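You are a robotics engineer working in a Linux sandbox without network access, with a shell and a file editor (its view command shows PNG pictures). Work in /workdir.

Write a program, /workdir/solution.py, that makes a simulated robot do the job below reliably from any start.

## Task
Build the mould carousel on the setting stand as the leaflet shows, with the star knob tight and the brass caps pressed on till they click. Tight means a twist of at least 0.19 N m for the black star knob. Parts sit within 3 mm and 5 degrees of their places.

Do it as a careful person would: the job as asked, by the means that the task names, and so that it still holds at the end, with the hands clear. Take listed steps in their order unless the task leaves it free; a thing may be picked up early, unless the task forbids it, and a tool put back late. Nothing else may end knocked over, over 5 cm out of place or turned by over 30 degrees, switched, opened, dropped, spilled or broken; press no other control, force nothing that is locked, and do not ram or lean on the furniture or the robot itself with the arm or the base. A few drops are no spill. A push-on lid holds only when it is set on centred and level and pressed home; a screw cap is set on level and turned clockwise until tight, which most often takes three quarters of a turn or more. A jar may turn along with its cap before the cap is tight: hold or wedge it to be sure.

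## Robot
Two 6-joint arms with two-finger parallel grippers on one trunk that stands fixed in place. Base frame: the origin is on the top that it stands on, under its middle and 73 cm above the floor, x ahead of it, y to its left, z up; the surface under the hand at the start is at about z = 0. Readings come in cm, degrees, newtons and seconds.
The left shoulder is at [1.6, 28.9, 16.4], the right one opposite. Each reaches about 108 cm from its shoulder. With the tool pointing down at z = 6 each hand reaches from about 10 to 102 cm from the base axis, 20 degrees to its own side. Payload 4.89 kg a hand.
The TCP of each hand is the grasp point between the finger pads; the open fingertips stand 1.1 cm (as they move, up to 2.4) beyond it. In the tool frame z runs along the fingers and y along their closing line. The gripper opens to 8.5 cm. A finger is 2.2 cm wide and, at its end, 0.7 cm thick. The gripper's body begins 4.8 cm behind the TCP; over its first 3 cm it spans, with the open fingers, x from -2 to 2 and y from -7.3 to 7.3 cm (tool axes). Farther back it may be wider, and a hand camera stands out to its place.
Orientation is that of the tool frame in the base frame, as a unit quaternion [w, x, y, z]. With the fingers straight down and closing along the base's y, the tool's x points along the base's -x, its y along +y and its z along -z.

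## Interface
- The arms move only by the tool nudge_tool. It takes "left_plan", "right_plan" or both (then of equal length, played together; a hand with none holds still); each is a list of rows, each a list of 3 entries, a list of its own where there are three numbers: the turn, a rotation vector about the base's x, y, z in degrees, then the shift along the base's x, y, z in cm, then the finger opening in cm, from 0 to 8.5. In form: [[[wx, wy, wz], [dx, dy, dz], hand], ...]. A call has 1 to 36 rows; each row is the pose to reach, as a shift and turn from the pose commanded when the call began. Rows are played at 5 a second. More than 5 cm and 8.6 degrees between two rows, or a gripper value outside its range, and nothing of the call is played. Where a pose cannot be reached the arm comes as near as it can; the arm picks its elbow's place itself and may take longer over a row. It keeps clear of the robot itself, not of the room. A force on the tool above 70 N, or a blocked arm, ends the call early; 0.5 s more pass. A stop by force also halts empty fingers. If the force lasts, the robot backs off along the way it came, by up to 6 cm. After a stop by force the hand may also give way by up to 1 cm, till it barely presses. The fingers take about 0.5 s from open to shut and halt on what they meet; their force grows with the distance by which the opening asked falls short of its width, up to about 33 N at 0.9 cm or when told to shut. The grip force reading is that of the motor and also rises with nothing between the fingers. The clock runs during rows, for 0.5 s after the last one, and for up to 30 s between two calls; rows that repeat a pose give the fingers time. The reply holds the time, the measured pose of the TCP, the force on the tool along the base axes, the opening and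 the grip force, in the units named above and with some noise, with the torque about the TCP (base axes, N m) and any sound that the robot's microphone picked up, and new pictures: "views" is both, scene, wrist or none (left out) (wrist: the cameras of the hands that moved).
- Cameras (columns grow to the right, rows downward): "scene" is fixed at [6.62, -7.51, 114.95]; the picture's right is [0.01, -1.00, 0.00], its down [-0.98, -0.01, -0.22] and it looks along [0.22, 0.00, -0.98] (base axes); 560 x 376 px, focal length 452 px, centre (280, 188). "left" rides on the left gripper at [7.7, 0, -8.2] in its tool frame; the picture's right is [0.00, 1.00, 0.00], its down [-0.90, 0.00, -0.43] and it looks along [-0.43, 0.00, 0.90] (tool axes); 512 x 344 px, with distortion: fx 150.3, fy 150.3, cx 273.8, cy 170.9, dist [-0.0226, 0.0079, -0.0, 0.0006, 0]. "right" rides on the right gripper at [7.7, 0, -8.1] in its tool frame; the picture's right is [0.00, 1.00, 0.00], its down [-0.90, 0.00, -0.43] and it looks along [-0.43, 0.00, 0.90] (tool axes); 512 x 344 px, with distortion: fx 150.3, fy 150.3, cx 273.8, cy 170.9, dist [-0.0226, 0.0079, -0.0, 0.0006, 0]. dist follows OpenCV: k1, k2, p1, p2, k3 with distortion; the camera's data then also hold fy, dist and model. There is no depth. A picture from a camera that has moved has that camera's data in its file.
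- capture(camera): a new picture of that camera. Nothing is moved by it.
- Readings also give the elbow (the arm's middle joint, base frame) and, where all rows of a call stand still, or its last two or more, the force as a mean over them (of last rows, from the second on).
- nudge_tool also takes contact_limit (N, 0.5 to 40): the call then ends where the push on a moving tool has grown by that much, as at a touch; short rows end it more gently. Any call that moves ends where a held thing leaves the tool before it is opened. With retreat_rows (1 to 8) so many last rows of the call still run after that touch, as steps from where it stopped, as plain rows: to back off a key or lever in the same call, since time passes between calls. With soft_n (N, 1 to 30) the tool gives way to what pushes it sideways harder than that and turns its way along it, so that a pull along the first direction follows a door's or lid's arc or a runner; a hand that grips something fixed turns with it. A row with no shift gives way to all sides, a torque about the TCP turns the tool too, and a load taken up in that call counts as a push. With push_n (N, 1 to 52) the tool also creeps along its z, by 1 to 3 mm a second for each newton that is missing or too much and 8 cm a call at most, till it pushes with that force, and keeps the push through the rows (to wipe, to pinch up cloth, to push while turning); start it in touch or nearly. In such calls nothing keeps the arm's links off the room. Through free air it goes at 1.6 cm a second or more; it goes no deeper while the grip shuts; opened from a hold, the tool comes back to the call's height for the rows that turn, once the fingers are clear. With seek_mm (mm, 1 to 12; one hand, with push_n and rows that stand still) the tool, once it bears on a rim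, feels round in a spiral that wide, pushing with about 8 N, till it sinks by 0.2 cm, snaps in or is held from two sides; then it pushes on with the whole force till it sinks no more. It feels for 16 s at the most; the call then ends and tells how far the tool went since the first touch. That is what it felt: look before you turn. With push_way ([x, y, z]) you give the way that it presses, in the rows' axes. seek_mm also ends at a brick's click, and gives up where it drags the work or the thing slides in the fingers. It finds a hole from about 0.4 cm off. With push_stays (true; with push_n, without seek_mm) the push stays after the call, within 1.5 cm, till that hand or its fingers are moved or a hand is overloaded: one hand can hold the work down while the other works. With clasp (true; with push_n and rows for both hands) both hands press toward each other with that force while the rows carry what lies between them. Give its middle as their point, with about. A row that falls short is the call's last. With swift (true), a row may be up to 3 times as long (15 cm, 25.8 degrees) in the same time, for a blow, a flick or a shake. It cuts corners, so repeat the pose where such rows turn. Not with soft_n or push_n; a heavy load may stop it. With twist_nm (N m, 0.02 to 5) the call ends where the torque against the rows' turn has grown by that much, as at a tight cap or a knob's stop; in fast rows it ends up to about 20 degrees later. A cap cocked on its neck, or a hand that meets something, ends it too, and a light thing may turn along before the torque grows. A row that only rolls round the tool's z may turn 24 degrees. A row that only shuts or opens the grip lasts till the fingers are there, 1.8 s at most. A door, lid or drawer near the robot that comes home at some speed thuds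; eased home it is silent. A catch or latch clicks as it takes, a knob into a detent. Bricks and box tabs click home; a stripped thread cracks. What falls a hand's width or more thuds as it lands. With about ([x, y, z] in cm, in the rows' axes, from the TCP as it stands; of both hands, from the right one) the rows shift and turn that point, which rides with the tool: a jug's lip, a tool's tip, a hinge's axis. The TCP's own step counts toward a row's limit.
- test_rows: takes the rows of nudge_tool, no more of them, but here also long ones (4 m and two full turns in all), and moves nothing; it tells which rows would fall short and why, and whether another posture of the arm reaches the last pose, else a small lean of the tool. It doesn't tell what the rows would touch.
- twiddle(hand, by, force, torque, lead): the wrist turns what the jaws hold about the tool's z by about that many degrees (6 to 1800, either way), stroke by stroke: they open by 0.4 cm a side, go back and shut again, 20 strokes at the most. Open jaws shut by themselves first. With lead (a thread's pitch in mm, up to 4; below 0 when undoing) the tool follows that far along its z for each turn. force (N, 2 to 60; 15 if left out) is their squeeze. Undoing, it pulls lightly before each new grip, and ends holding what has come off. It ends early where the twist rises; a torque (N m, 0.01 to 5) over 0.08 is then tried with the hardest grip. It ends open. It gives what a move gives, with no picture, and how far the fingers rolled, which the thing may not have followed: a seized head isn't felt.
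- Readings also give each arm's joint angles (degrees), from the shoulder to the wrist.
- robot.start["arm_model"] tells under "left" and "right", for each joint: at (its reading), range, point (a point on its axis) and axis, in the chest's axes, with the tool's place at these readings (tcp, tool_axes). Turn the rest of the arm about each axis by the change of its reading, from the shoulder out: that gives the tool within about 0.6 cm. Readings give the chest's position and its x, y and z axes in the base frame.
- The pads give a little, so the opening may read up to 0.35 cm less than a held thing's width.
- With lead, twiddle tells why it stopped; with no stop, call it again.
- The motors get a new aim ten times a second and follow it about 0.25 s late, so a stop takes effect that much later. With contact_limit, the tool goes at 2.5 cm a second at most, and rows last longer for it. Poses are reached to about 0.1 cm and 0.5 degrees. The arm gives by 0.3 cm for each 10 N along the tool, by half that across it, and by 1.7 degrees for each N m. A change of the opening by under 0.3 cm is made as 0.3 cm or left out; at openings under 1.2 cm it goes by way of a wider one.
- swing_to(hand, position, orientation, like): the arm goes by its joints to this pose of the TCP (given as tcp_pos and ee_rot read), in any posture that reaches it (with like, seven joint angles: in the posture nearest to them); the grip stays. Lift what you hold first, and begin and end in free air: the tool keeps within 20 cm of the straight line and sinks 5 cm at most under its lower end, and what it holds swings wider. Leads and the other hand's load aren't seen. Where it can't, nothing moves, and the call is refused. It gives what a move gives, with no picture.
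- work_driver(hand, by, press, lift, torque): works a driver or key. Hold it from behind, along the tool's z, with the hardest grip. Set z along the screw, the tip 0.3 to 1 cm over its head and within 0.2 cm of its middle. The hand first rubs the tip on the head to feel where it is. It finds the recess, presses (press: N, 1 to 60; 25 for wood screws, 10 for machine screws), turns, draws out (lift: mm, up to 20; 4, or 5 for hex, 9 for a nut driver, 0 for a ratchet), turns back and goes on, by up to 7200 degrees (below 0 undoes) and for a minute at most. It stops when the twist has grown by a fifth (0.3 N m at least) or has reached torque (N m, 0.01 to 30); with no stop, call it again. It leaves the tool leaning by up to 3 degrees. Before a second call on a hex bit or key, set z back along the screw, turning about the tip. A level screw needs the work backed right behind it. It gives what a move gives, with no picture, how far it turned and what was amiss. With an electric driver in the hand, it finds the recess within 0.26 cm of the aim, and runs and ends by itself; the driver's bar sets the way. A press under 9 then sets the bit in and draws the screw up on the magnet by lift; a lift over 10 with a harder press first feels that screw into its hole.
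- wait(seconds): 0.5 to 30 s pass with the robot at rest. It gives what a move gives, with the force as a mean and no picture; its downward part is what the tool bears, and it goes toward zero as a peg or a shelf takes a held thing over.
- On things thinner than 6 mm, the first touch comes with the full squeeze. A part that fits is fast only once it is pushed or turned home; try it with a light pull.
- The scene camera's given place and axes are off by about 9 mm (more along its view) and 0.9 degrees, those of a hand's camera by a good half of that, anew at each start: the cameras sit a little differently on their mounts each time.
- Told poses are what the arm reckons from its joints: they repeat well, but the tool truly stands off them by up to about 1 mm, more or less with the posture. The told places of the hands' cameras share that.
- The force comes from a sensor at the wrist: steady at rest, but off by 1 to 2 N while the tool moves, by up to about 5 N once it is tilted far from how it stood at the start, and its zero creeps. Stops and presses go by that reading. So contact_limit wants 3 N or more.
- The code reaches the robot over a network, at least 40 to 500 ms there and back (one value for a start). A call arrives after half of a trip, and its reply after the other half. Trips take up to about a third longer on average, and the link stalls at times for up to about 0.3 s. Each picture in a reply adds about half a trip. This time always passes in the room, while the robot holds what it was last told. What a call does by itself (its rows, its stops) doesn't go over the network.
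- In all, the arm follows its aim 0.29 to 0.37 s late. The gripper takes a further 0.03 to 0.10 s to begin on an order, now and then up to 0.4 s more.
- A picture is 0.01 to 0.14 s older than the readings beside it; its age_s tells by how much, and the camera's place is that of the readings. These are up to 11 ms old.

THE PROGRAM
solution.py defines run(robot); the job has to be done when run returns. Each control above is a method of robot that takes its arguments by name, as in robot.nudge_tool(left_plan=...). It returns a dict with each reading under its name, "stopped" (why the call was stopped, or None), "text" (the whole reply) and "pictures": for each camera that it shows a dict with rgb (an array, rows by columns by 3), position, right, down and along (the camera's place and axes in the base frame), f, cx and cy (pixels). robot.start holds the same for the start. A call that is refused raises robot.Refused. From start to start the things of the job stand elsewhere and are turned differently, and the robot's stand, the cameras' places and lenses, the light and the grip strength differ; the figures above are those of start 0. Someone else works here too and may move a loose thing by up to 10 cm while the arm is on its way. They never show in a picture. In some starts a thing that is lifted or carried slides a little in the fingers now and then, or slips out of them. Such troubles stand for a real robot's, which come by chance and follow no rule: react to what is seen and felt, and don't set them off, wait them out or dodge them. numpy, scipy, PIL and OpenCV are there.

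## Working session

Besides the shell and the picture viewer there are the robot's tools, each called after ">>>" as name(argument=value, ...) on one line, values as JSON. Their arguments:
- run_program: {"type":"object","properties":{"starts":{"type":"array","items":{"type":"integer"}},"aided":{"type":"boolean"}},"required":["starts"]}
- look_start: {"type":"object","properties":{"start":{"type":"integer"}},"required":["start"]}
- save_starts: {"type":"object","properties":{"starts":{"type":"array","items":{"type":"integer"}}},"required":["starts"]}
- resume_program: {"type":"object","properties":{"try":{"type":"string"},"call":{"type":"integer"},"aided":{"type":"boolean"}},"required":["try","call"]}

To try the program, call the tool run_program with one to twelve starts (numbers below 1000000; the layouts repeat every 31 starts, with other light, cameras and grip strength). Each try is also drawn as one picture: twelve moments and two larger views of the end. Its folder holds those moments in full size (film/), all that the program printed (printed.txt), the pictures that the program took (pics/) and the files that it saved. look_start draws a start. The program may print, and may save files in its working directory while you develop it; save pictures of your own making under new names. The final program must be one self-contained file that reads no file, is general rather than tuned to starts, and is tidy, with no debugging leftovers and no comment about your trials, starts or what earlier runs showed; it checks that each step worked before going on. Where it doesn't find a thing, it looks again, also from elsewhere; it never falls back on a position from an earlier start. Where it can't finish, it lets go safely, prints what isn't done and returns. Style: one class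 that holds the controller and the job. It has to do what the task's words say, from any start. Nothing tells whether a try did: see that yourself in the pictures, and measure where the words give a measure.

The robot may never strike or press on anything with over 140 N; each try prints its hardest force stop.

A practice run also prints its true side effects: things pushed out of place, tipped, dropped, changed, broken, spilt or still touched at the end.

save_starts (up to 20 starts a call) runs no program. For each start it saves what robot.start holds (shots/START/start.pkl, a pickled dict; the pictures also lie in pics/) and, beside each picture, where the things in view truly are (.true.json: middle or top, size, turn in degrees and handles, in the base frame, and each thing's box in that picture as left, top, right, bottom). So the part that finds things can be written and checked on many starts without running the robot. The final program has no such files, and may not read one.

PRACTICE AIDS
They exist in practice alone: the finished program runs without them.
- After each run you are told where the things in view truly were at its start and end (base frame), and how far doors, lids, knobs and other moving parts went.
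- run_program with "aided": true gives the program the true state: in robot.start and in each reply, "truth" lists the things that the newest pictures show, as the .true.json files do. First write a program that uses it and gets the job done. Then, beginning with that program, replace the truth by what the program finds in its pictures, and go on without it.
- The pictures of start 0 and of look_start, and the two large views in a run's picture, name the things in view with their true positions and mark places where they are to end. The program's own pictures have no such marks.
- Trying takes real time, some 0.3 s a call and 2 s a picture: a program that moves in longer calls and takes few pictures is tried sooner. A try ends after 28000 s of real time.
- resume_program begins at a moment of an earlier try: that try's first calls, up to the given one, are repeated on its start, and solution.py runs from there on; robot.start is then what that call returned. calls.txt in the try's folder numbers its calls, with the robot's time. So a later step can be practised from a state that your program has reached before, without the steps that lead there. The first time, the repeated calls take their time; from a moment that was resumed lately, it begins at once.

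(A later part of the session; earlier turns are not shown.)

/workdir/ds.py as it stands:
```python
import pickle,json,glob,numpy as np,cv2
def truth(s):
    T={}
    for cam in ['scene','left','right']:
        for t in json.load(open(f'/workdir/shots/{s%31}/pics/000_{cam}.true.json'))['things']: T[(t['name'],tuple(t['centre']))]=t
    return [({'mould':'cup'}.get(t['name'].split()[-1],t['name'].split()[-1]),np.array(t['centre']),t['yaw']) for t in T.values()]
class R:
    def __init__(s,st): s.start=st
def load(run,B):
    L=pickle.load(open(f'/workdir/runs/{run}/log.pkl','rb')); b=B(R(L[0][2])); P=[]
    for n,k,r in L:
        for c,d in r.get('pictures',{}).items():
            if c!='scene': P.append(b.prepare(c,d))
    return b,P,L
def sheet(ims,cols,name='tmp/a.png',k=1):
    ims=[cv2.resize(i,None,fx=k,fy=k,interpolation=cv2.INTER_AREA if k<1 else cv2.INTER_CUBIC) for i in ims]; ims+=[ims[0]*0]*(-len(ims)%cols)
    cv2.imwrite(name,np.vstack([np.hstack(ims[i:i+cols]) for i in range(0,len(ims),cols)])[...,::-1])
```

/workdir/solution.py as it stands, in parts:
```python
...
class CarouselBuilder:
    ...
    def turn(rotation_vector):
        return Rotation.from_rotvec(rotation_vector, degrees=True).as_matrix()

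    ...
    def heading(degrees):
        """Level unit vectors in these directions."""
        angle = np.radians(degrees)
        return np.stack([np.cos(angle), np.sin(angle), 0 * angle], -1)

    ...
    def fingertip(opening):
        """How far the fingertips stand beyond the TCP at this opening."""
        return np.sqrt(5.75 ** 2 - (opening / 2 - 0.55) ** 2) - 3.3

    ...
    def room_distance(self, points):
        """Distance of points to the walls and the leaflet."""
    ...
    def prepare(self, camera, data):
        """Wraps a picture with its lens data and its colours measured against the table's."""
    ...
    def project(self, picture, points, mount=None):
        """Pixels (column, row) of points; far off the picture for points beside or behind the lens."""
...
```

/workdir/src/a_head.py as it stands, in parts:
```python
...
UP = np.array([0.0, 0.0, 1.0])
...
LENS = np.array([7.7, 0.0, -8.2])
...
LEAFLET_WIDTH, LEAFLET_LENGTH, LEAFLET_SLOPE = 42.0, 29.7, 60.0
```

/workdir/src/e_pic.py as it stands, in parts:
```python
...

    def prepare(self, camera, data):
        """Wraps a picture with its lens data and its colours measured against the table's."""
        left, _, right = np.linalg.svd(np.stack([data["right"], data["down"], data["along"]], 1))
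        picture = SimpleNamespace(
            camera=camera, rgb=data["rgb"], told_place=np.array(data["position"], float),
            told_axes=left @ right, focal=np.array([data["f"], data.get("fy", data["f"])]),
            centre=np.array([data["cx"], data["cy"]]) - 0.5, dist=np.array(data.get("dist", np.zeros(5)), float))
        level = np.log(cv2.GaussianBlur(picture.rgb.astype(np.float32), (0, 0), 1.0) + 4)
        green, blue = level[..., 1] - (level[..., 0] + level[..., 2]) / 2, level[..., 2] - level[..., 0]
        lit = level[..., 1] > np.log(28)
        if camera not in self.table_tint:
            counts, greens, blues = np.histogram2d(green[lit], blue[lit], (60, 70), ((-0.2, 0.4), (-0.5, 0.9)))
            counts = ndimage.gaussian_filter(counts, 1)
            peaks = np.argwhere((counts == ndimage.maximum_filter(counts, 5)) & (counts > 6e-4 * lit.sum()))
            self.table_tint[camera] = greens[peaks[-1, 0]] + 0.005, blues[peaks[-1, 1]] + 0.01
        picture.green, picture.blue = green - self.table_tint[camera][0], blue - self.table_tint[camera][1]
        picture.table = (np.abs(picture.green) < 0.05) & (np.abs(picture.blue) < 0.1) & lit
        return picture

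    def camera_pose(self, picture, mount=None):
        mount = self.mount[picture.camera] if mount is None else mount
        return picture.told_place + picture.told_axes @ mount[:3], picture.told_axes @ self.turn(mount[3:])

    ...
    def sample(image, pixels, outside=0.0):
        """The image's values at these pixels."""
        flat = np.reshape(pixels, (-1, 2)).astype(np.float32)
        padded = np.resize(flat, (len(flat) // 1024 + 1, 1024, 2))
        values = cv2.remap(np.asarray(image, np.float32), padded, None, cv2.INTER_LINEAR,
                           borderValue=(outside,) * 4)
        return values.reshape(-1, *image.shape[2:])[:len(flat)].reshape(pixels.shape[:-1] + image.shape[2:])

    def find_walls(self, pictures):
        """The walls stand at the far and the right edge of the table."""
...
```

View /workdir/tmp/a.png

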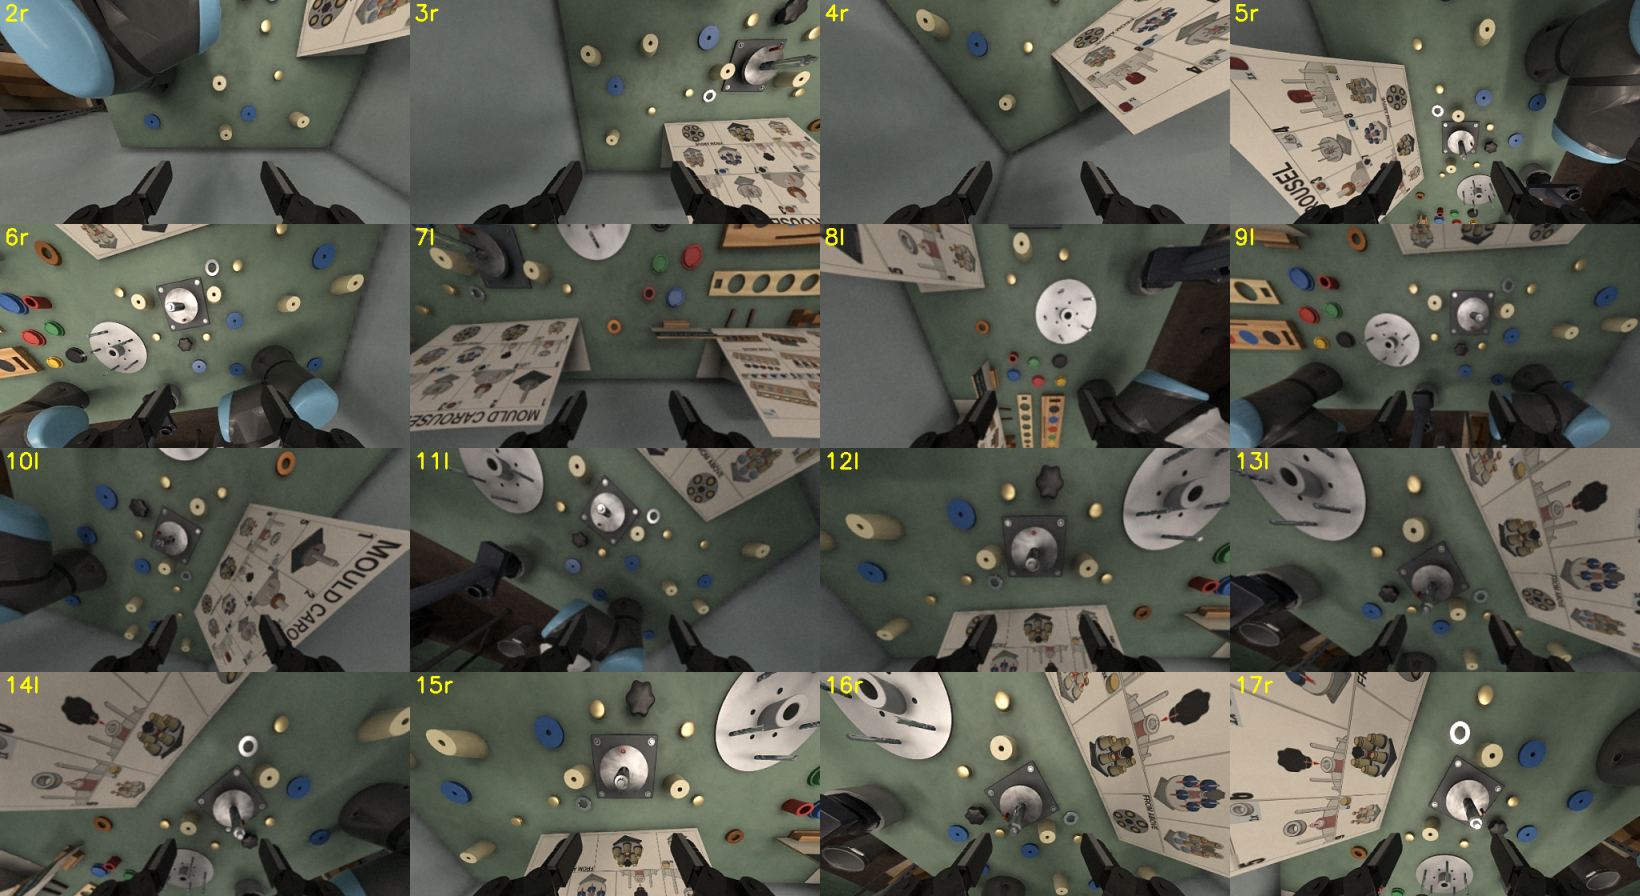

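```bash
cd /workdir; cat > t_col.py <<'E'
from ds import *
import solution as S, collections
from scipy import ndimage
B=S.CarouselBuilder
st=collections.defaultdict(list)
sets=[(s,load(f'005_start{s}',B)[:2]) for s in (2,13,17,20)]
for s in range(31):
    d=pickle.load(open(f'shots/{s}/start.pkl','rb')); b=B(R(d)); sets.append((s,(b,[b.prepare(h,d['pictures'][h]) for h in S.HANDS])))
for s,(b,P) in sets:
    T=truth(s)
    if s==2: T.append(('knob',np.array([35.6,8.5,1.6]),0))
    for p in P:
        lab,n=ndimage.label(ndimage.binary_opening(~p.table,np.ones((2,2))))
        lum=np.log(p.rgb.mean(2)+4); 
        cs=np.array(ndimage.center_of_mass(lab>0,lab,range(1,n+1)))[:,::-1]; ar=np.bincount(lab.ravel())[1:]
        for k,c,_ in T:
            d=c-p.told_place
            if np.hypot(*d[:2])>1.1*-d[2] or k=='plate': continue
            uv=b.project(p,c); dist=np.linalg.norm(cs-uv,axis=1)+99*(ar<25); i=dist.argmin()
            if dist[i]<6 and ar[i]<4000:
                m=lab==i+1; core=ndimage.binary_erosion(m,iterations=2 if k!='washer' else 1); ring=ndimage.binary_dilation(m,iterations=5)&p.table
                if core.sum()>3 and ring.sum()>5:
                    st[k].append(np.stack([p.green[core],p.blue[core],lum[core]-np.median(lum[ring])],1)[np.random.randint(core.sum(),size=50)])
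for k,v in st.items():
    a=np.vstack(v); print(k,len(v),'g',np.percentile(a[:,0],[2,10,50,90,98]).round(2),'b',np.percentile(a[:,1],[2,10,50,90,98]).round(2),'l',np.percentile(a[:,2],[2,10,50,90,98]).round(2))
E
python3 t_col.py
```

```text
collar 64 g [-0.1  -0.09 -0.08 -0.06 -0.03] b [-1.01 -0.93 -0.8  -0.53 -0.39] l [-1.03 -0.5   0.03  0.48  0.55]
washer 72 g [-0.14 -0.13 -0.1  -0.08 -0.07] b [-0.07 -0.03  0.04  0.08  0.1 ] l [-0.46 -0.15  0.28  0.87  1.06]
ring 332 g [-0.18 -0.17 -0.13 -0.1  -0.08] b [0.3  0.38 0.66 0.9  0.95] l [-0.64 -0.16  0.01  0.25  0.37]
cup 321 g [-0.08 -0.07 -0.05 -0.01  0.01] b [-0.32 -0.3  -0.26 -0.21 -0.18] l [-0.45 -0.09  0.68  0.85  0.94]
cap 206 g [-0.06 -0.05 -0.02 -0.    0.03] b [-0.45 -0.42 -0.35 -0.27 -0.18] l [-0.47  0.13  0.48  0.9   1.02]
sleeve 50 g [-0.69 -0.52 -0.36 -0.21 -0.15] b [-1.47 -1.05 -0.65 -0.4  -0.28] l [-1.85 -1.33 -0.42  0.05  0.15]
knob 7 g [-0.15 -0.14 -0.13 -0.11 -0.1 ] b [-0.07 -0.06 -0.05 -0.02  0.07] l [-0.74 -0.44 -0.17  0.06  0.21]
```

```bash
cd /workdir; cat >> src/a_head.py <<'E'
# The parts: radius at the foot and at the top, height, radius of the bore, and colour. A colour
# is a range of greenness and one of blueness, both as log ratios against the table's own tint.
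GREY = (-0.25, -0.055, -0.17, 0.17)
PARTS = {
    "collar": SimpleNamespace(foot=2.2, top=2.15, height=1.0, bore=1.02, colour=(-0.2, 0.05, -2.0, -0.33)),
    "plate": SimpleNamespace(foot=9.3, top=9.33, height=0.6, bore=0.0, colour=GREY),
    "sleeve": SimpleNamespace(foot=1.6, top=1.57, height=3.0, bore=0.98, colour=(-2.0, -0.14, -3.0, -0.2)),
    "washer": SimpleNamespace(foot=1.9, top=1.86, height=0.8, bore=0.98, colour=GREY),
    "knob": SimpleNamespace(foot=2.25, top=2.25, height=3.2, bore=0.0, colour=GREY),
    "ring": SimpleNamespace(foot=2.6, top=2.55, height=0.9, bore=0.38, colour=(-0.4, 0.05, 0.2, 2.0)),
    "cup": SimpleNamespace(foot=2.3, top=1.86, height=4.6, bore=0.38, colour=(-0.11, 0.06, -0.45, -0.12)),
    "cap": SimpleNamespace(foot=1.3, top=1.27, height=1.4, bore=0.0, colour=(-0.11, 0.09, -0.7, -0.13)),
    "stand": SimpleNamespace(foot=9.2, top=6.5, height=0.65, bore=0.0, colour=GREY),
}
COUNTS = {"collar": 1, "plate": 1, "sleeve": 1, "washer": 1, "knob": 1, "ring": 5, "cup": 5, "cap": 5}
HUB_RADIUS, HUB_HEIGHT = 2.0, 3.6
PIN_CIRCLE, PIN_RADIUS, PIN_HEIGHT = 6.6, 0.3, 7.0
INDEX_CIRCLE, INDEX_TOP = 3.5, 6.1
DISC_RADIUS, DISC_TOP, SPINDLE_RADIUS, SPINDLE_TOP, STUD_TOP = 4.46, 4.0, 0.9, 11.9, 13.1
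KNOB_DIP, KNOB_RIM, KNOB_UNDERSIDE, CAP_RIM = 0.4, 2.9, 1.6, 1.2
FIFTHS = np.arange(5) * 72.0

# An outline's points lie on a top edge, on a bottom edge, or on a mark such as a bore.
TOP_EDGE, BOTTOM_EDGE, MARK = range(3)

E
cat > src/f_see.py <<'E'
    # ------------------------------------------------------------------ outlines

    @classmethod
    def outline(cls, kind):
        """Points, tangents (anticlockwise from above) and roles of a thing's edges, in its own frame."""
        def loop(radius, z, role, count, centre=np.zeros(3), dip=0.0):
            angles = np.arange(count) * 360 / count + np.array([[0], [0.01]])
            radii = radius - dip * (1 - np.cos(np.radians(6 * angles))) / 2
            here, onward = centre + z * UP + radii[..., None] * cls.heading(angles)
            return here, onward - here, np.full(count, role)

        def polygon(corners, role, count):
            shares = np.linspace(0.04, 0.96, count)[:, None]
            sides = list(zip(corners, np.roll(corners, -1, 0)))
            return (np.vstack([a + shares * (b - a) for a, b in sides]),
                    np.repeat([b - a for a, b in sides], count, 0), np.full(4 * count, role))

        part = PARTS.get(kind)
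        if kind == "leaflet":
            slope = np.radians(LEAFLET_SLOPE)
            rise = LEAFLET_LENGTH * np.array([np.cos(slope), 0, np.sin(slope)])
            half = np.array([0, LEAFLET_WIDTH / 2, 0])
            loops = [polygon(np.array([half, -half, rise - half, rise + half]), MARK, 30)]
        elif kind == "stand":
            corners = part.foot * cls.heading(np.arange(45, 360, 90.0))
            loops = [polygon(corners + part.height * UP, TOP_EDGE, 14), polygon(corners, BOTTOM_EDGE, 7),
                     loop(DISC_RADIUS, DISC_TOP, MARK, 48)]
        elif kind == "plate":
            loops = [loop(part.top, part.height, TOP_EDGE, 72), loop(part.foot, 0, BOTTOM_EDGE, 24),
                     loop(0.95, HUB_HEIGHT, MARK, 16)]
            loops += [loop(0.33, part.height, MARK, 8, INDEX_CIRCLE * cls.heading(a)) for a in FIFTHS + 36]
        elif kind == "knob":
            loops = [loop(part.top, KNOB_RIM, TOP_EDGE, 72, dip=KNOB_DIP),
                     loop(part.foot, KNOB_UNDERSIDE, BOTTOM_EDGE, 72, dip=KNOB_DIP)]
        else:
            loops = [loop(part.top, CAP_RIM if kind == "cap" else part.height, TOP_EDGE, 48),
                     loop(part.foot, 0, BOTTOM_EDGE, 32)]
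            if part.bore:
                loops.append(loop(part.bore, part.height, MARK, 24 if part.bore > 0.5 else 12))
        points, tangents, roles = (np.concatenate(column) for column in zip(*loops))
        return points, tangents / np.linalg.norm(tangents, axis=1, keepdims=True), roles

    def trace(self, picture, kind, place, axes):
        """The visible edges of a thing at this pose: own points, pixels, outward normals, silhouette."""
        own, tangents, roles = self.outline(kind)
        points = place + own @ axes.T
        pixels = self.project(picture, points)
        along = self.project(picture, points + 0.01 * tangents @ axes.T) - pixels
        normals = along[:, ::-1] * [-1, 1] / (np.linalg.norm(along, axis=1, keepdims=True) + 1e-9)
        part = PARTS.get(kind)
        flare = (part.foot - part.top) / part.height if kind == "cup" else 0.0
        outward = (np.cross(tangents, UP) + flare * UP) @ axes.T
        facing = (outward * (self.camera_pose(picture)[0] - points)).sum(1) > 0
        shown = (self.sample(picture.clear, pixels) > 0.5) & (facing | (roles != BOTTOM_EDGE))
        silhouette = np.where(facing, roles == BOTTOM_EDGE, roles == TOP_EDGE)
        return SimpleNamespace(own=own[shown], pixels=pixels[shown], normals=normals[shown],
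                               silhouette=silhouette[shown], roles=roles[shown],
                               share=shown.sum() / (facing | (roles != BOTTOM_EDGE)).sum())

    def edge_strength(self, picture, pixels, normals, reach=0.7):
        """How sharply the colour changes across these edge points, from 0 to 1."""
        inner, outer = (self.sample(picture.tone, pixels + side * reach * normals) for side in (-1, 1))
        step = np.linalg.norm(inner - outer, axis=-1)
        return step / (step + 2.0)

    def fit(self, pictures, kind, place, axes, moves):
        """The pose near the given one whose outline lies best on the pictures' edges.

        Each row of moves is a shift and a turn: the largest change that is tried in that way.
        """
        moves = np.array(moves, float)
        ticks = {1: 21, 2: 11, 3: 9, 4: 7}[len(moves)]
        grid = np.stack(np.meshgrid(*[np.linspace(-1, 1, ticks)] * len(moves)), -1).reshape(-1, len(moves))
        for _ in range(9):
            changes = grid @ moves
            places, frames = place + changes[:, :3], self.turn(changes[:, 3:]) @ axes
            score, widest = -1e-6 * np.abs(grid).sum(1), 0.0
            for picture in pictures:
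                edges = self.trace(picture, kind, place, axes)
                if len(edges.own) < 8:
                    continue
                pixels = self.project(picture, places[:, None] + edges.own @ frames.transpose(0, 2, 1))
                across = np.abs(((pixels - edges.pixels) * edges.normals).sum(-1))
                stride = np.median(across.max(0)) / (ticks - 1)
                score += self.edge_strength(picture, pixels, edges.normals, np.clip(stride, 0.7, 6)).sum(1)
                widest = max(widest, stride)
            place, axes = places[score.argmax()], frames[score.argmax()]
            if widest < 0.04:
                break
            moves *= 2.8 / (ticks - 1)
        return place, axes

    def fit_standing(self, pictures, kind, place, yaw, span, swing=0.0):
        """Place and yaw of an upright thing, searched within span and swing."""
        moves = [[span, 0, 0, 0, 0, 0], [0, span, 0, 0, 0, 0]] + ([[0, 0, 0, 0, 0, swing]] if swing else [])
        place, axes = self.fit(pictures, kind, place, self.turn(yaw * UP), moves)
        return place, np.degrees(np.arctan2(axes[1, 0], axes[0, 0]))

    @staticmethod
    def coloured(picture, kind):
        low_green, high_green, low_blue, high_blue = PARTS[kind].colour
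        return ((picture.green > low_green) & (picture.green < high_green)
                & (picture.blue > low_blue) & (picture.blue < high_blue))

    def looks_like(self, picture, kind, place, yaw):
        """Whether the picture shows a thing of this kind standing here on the bare table."""
        part, axes = PARTS[kind], self.turn(yaw * UP)
        edges = self.trace(picture, kind, place, axes)
        if edges.share < 0.8:
            return False
        pixels, normals = edges.pixels[edges.silhouette], edges.normals[edges.silhouette]
        colour = self.coloured(picture, kind)
        band = max(2.8, 0.3 * picture.focal[0] / np.linalg.norm(place - self.camera_pose(picture)[0]))
        face = place + part.height * UP + (part.top + part.bore) / 2 * self.heading(np.arange(0, 360, 20.0))
        face = self.project(picture, face)
        middle = self.project(picture, place + part.height * UP + 0.1 * self.heading(FIFTHS))
        bright = picture.tone.mean(2)
        hole = np.log(np.median(self.sample(bright, face)) / self.sample(bright, middle).mean())
        shade = np.log(np.median(self.sample(bright, pixels - 1.5 * normals))
                       / np.median(self.sample(bright, pixels + 2 * band * normals)))
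        inside = min(self.sample(colour, face).mean(), self.sample(colour, pixels - 1.5 * normals).mean() + 0.2)
        outside = self.sample(picture.table, pixels + band * normals).mean()
        spill = self.sample(colour, pixels + band * normals).mean()
        sharp = np.median(self.edge_strength(picture, pixels, normals))
        self.why = (inside, outside, spill, sharp, hole, shade)
        special = {"ring": hole > 0.04, "cup": hole > 0.04, "sleeve": hole > 0.04,
                   "washer": self.sample(colour, middle).mean() < 0.6 or hole > 0.08,
                   "knob": shade < -0.08 and hole < 0.08, "plate": shade > 0.05, "stand": shade < 0.05}
        return inside > 0.7 and outside > 0.55 and spill < 0.3 and sharp > 0.17 and special.get(kind, True)

    def spot(self, picture, kinds):
        """The things of these kinds that the picture shows standing on the table."""
        lens, cell = self.camera_pose(picture)[0], 0.25
        reach = min(1.35 * lens[2] + 4, 52)
        xs = np.arange(max(lens[0] - reach, -8), min(lens[0] + reach, self.back_wall + 3), cell)
        ys = np.arange(max(lens[1] - reach, self.side_wall - 3), lens[1] + reach, cell)
        found = []
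        for kind in kinds:
            part = PARTS[kind]
            ground = np.stack(np.broadcast_arrays(xs[:, None], ys, 0.65 * part.height), -1)
            colour = self.sample(self.coloured(picture, kind) & picture.clear, self.project(picture, ground))
            radius = part.top + 0.7 if kind == "stand" else (part.foot + part.top) / 2
            half = int((radius + 1.2) / cell)
            away = cell * np.hypot(*np.mgrid[-half:half + 1, -half:half + 1])
            body = (away < 0.9 * radius) & (away > max(part.bore if part.height < 2 else 0, radius - 2.5))
            around = (away > radius + 0.4) & (away < radius + 1.2)
            response = cv2.filter2D(colour, -1, body / body.sum() - around / around.sum(),
                                    borderType=cv2.BORDER_CONSTANT)
            peaks = (response == ndimage.maximum_filter(response, 15)) & (response > 0.4)
            for place in ground[peaks] * [1, 1, 0]:
                if np.linalg.norm(place[:2] - lens[:2]) > reach - 4 or self.hidden(picture, place, kind):
                    continue
                place, yaw = self.settle(picture, kind, place)
                if self.looks_like(picture, kind, place, yaw) and not any(
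                        thing.kind == kind and np.linalg.norm(thing.place - place) < 2 for thing in found):
                    found.append(SimpleNamespace(kind=kind, place=place, yaw=yaw, picture=picture,
                                                 distance=np.linalg.norm(place - lens)))
        return found

    def settle(self, picture, kind, place):
        """Place and yaw of a thing that the picture shows about here."""
        span = 0.5 + 0.15 * PARTS[kind].height
        if kind == "plate":
            place = self.fit_standing([picture], kind, place, 0.0, 1.5)[0]
        if kind not in ("plate", "knob", "stand"):
            return self.fit_standing([picture], kind, place, 0.0, span)
        period = {"plate": 72, "knob": 60, "stand": 90}[kind]
        if kind == "plate":
            axes = self.fit([picture], kind, place, np.eye(3), [[0, 0, 0, 0, 0, period / 2]])[1]
            return self.fit_standing([picture], kind, place, np.degrees(np.arctan2(axes[1, 0], axes[0, 0])), 0.2, 3)
        return self.fit_standing([picture], kind, place, 0.0, span + 0.6 * (kind == "stand"), period / 2)

    def hidden(self, picture, place, kind):
        """Whether the leaflet or the carousel is between the camera and this place."""
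        lens = self.camera_pose(picture)[0]
        sight = np.linspace(place + PARTS[kind].height * UP, lens, 40)
        if self.leaflet is not None and (self.room_distance(sight) < 0).any():
            return True
        if self.stand is None:
            return False
        built = any(thing.kind == "plate" for thing in self.fitted)
        aside = np.linalg.norm(sight[:, :2] - self.stand.place[:2], axis=1)
        return bool(((aside < (8.5 if built else 4.5)) & (sight[:, 2] < (12 if built else 5))).any())

E
python3 - <<'E'
import re
s=open('src/e_pic.py').read()
s=s.replace('''        picture.table = (np.abs(picture.green) < 0.05) & (np.abs(picture.blue) < 0.1) & lit
        return picture
''','''        picture.table = ((np.abs(picture.green) < 0.055) & (np.abs(picture.blue) < 0.11)
                         & (level[..., 1] > np.log(18)))
        picture.tone = np.sqrt(cv2.GaussianBlur(picture.rgb.astype(np.float32), (0, 0), 0.5) + 1)
        picture.clear = self.past_fingers(picture, self.readings[camera + "_gripper_width"])
        return picture

    def past_fingers(self, picture, opening):
        """The pixels that the gripper does not cover."""
        covered = np.ones(picture.rgb.shape[:2], np.uint8)
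        covered[3:-3, 3:-3] = 0
        tip, half = self.fingertip(opening), opening / 2
        blocks = [(1.3, half - 0.2, half + 1.3, tip + 0.3, tip - 3.8),
                  (1.6, half + 0.3, half + 3.4, tip - 3.3, -6), (2.0, 0, 7.3, -4.0, -6)]
        lean = self.turn([0, -25.5, 0]) @ [[0, -1, 0], [1, 0, 0], [0, 0, 1]]
        mount = self.mount[picture.camera]
        lens = SimpleNamespace(**{**vars(picture), "told_place": LENS, "told_axes": lean})
        for deep, inner, outer, front, back in blocks:
            for side in (-1, 1):
                corners = np.array([[x, side * y, z] for x in (-deep, deep)
                                    for y in (inner, outer) for z in (front, back)])
                pixels = self.project(lens, corners, mount)
                cv2.fillConvexPoly(covered, cv2.convexHull(pixels[pixels[:, 0] > -999].astype(np.int32)), 1)
        return covered == 0
''')
s=s.replace('''    def prepare(self, camera, data):''','''    def prepare(self, camera, data):''')
open('src/e_pic.py','w').write(s)
E
cat > mk.sh <<'E'
#!/bin/bash
cat src/*.py "$@" > solution.py
E
chmod +x mk.sh; ./mk.sh
cat > t_det.py <<'E'
from ds import *
import solution as S, sys, time
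B=S.CarouselBuilder
for run in sys.argv[1:]:
    b,P,L=load(run,B); b.find_walls(P[:2]); ims=[]; t=time.time()
    for i,p in enumerate(P):
        im=p.rgb.copy(); im[~p.clear]//=2; im[~p.clear,2]+=60
        for f in b.spot(p,S.PARTS):
            e=b.trace(p,f.kind,f.place,b.turn(f.yaw*S.UP))
            for u in e.pixels: im[int(u[1]+.5),int(u[0]+.5)]=(255,0,255)
            cv2.putText(im,f.kind[:3],tuple(map(int,e.pixels.max(0)-[8,-8])),0,.4,(255,255,0))
        ims.append(im[:270])
    print(time.time()-t)
    sheet(ims[2:14],3)
E
python3 t_det.py 005_start13
```

```text
36.76685094833374
```

View /workdir/tmp/a.png

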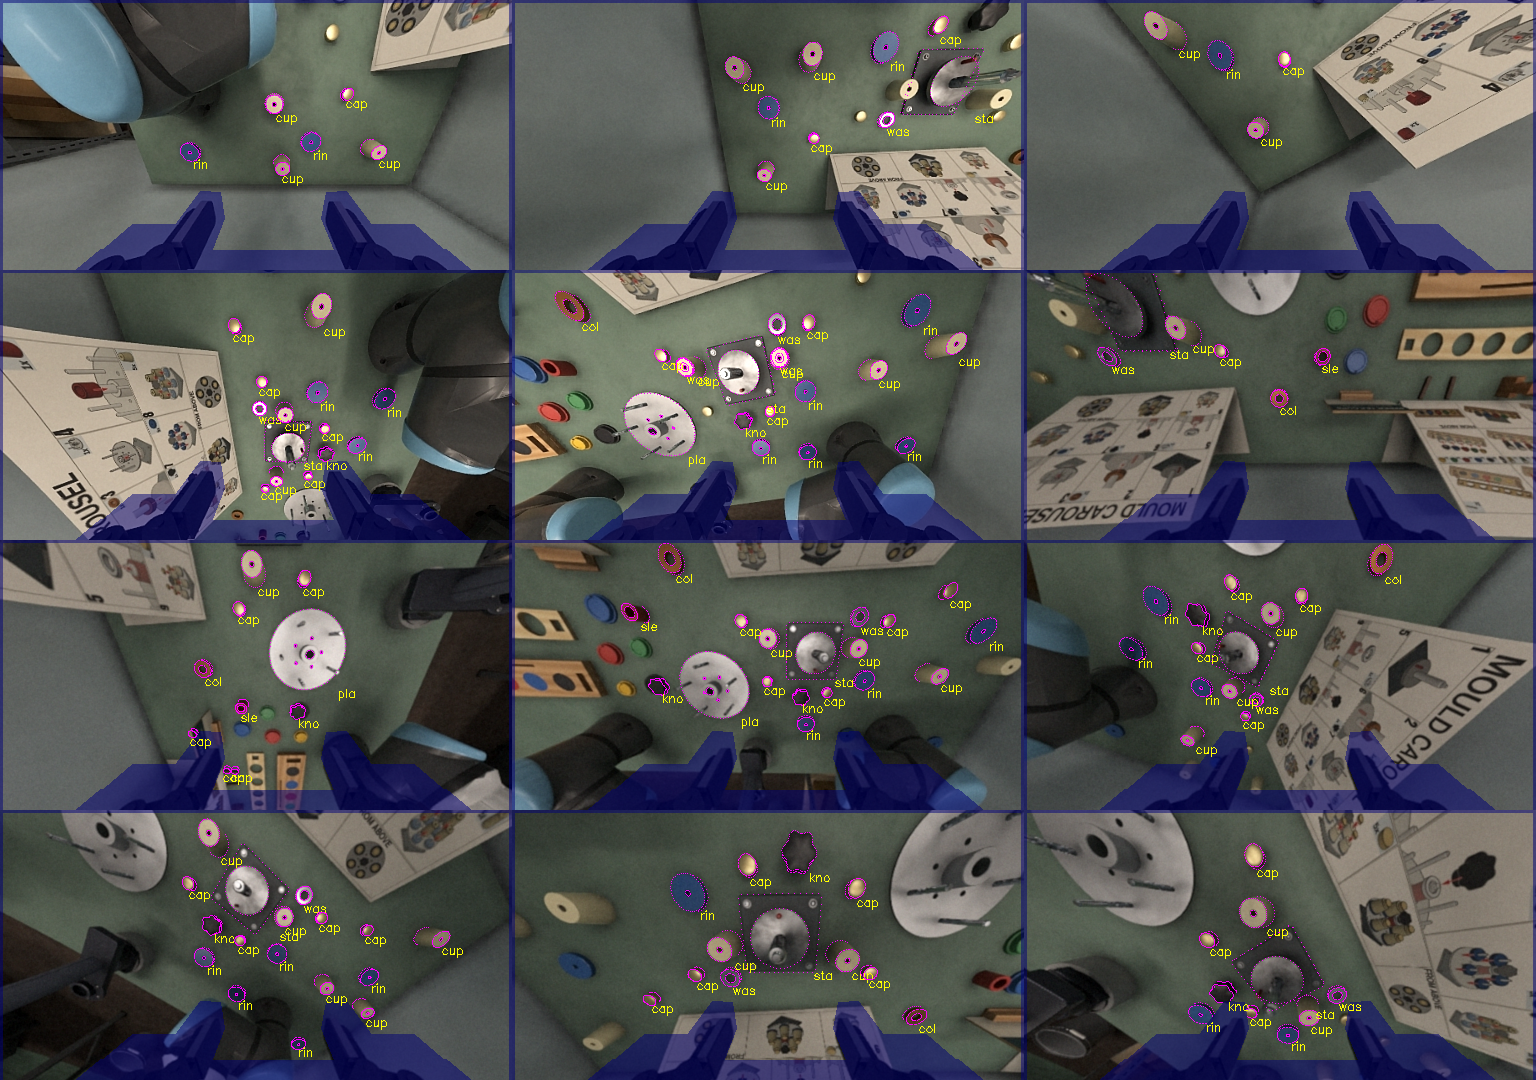

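```bash
cd /workdir && ls && wc -l src/*.py && cat src/a_head.py src/b_class.py
```

```text
ba.py
base.py
dev_tail.py
ds.py
e1.py
e2.py
e3.py
fake.py
geo.py
kin.py
mk.sh
pics
runs
shots
solution.py
src
start0
t_ba.py
t_ba2.py
t_col.py
t_det.py
t_feas.py
t_ov.py
t_room.py
tmp
   60 src/a_head.py
   22 src/b_class.py
   98 src/c_kin.py
  203 src/d_move.py
   94 src/e_pic.py
  184 src/f_see.py
  661 total
"""Builds the mould carousel on its setting stand with two arms and their wrist cameras.

Lengths are in cm, forces in N and angles in degrees (joint angles in radians).
Positions are in the base frame unless a name says otherwise.
"""
from types import SimpleNamespace

import cv2
import numpy as np
from scipy import ndimage
from scipy.optimize import least_squares
from scipy.sparse.csgraph import shortest_path
from scipy.spatial import cKDTree
from scipy.spatial.transform import Rotation

UP = np.array([0.0, 0.0, 1.0])
HANDS = ("left", "right")

# The arms. The left one is the mirror image of the right one.
MIRROR = {"left": np.array([1.0, -1.0, 1.0]), "right": np.ones(3)}
SHOULDER = np.array([6.0, -42.0, 16.4])
UPPER_ARM, FOREARM, WRIST_OFFSET, WRIST_LINK, TOOL_LENGTH = 42.5, 39.2, 13.4, 10.0, 24.2
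JOINT_RANGE = np.radians([[-160, 160], [-85, 105], [18, 160], [-55, 265], [20, 160], [-170, 170]])
PARKED = np.radians([0, -22, 42, 20, 90, 0])
LENS = np.array([7.7, 0.0, -8.2])
PALM = 4.8
MAST = np.array([[0, 0, 3, 5.5], [0, 0, 9, 5.5], [5, 0, 13, 4.5], [-2, 0, 16, 5], [-5, 0, 26, 5],
                 [-7, 0, 35, 5], [-9, 0, 44, 5], [-11, 0, 53, 5], [-13, 0, 62, 5], [-14, 0, 71, 6],
                 [-13, 0, 84, 13]], float)

# Least gaps that planned poses keep, and the further gap kept on the way.
WALL_MARGIN, THING_MARGIN, ROBOT_MARGIN, OWN_MARGIN, TRAVEL_MARGIN = 0.9, 0.15, 2.5, 1.2, 1.6
UNSURVEYED_HEIGHT = 27.0
LEAFLET_WIDTH, LEAFLET_LENGTH, LEAFLET_SLOPE = 42.0, 29.7, 60.0

# The parts: radius at the foot and at the top, height, radius of the bore, and colour. A colour
# is a range of greenness and one of blueness, both as log ratios against the table's own tint.
GREY = (-0.25, -0.055, -0.17, 0.17)
PARTS = {
    "collar": SimpleNamespace(foot=2.2, top=2.15, height=1.0, bore=1.02, colour=(-0.2, 0.05, -2.0, -0.33)),
    "plate": SimpleNamespace(foot=9.3, top=9.33, height=0.6, bore=0.0, colour=GREY),
    "sleeve": SimpleNamespace(foot=1.6, top=1.57, height=3.0, bore=0.98, colour=(-2.0, -0.14, -3.0, -0.2)),
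    "washer": SimpleNamespace(foot=1.9, top=1.86, height=0.8, bore=0.98, colour=GREY),
    "knob": SimpleNamespace(foot=2.25, top=2.25, height=3.2, bore=0.0, colour=GREY),
    "ring": SimpleNamespace(foot=2.6, top=2.55, height=0.9, bore=0.38, colour=(-0.4, 0.05, 0.2, 2.0)),
    "cup": SimpleNamespace(foot=2.3, top=1.86, height=4.6, bore=0.38, colour=(-0.11, 0.06, -0.45, -0.12)),
    "cap": SimpleNamespace(foot=1.3, top=1.27, height=1.4, bore=0.0, colour=(-0.11, 0.09, -0.7, -0.13)),
    "stand": SimpleNamespace(foot=9.2, top=6.5, height=0.65, bore=0.0, colour=GREY),
}
COUNTS = {"collar": 1, "plate": 1, "sleeve": 1, "washer": 1, "knob": 1, "ring": 5, "cup": 5, "cap": 5}
HUB_RADIUS, HUB_HEIGHT = 2.0, 3.6
PIN_CIRCLE, PIN_RADIUS, PIN_HEIGHT = 6.6, 0.3, 7.0
INDEX_CIRCLE, INDEX_TOP = 3.5, 6.1
DISC_RADIUS, DISC_TOP, SPINDLE_RADIUS, SPINDLE_TOP, STUD_TOP = 4.46, 4.0, 0.9, 11.9, 13.1
KNOB_DIP, KNOB_RIM, KNOB_UNDERSIDE, CAP_RIM = 0.4, 2.9, 1.6, 1.2
FIFTHS = np.arange(5) * 72.0

# An outline's points lie on a top edge, on a bottom edge, or on a mark such as a bore.
TOP_EDGE, BOTTOM_EDGE, MARK = range(3)


class Setback(Exception):
    """A step did not work; the message says what was seen or felt."""


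class CarouselBuilder:
    """The controller of both arms and the job itself."""

    def __init__(self, robot):
        self.robot = robot
        self.readings = robot.start
        self.random = np.random.default_rng(0)
        self.opening = {hand: 8.5 for hand in HANDS}
        self.mount = {camera: np.zeros(6) for camera in HANDS + ("scene",)}
        self.table_tint = {}
        self.pictures = []
        self.back_wall = self.side_wall = None
        self.leaflet = self.clutter = self.stand = None
        self.loose = []
        self.fitted = []
        self.held = None
```

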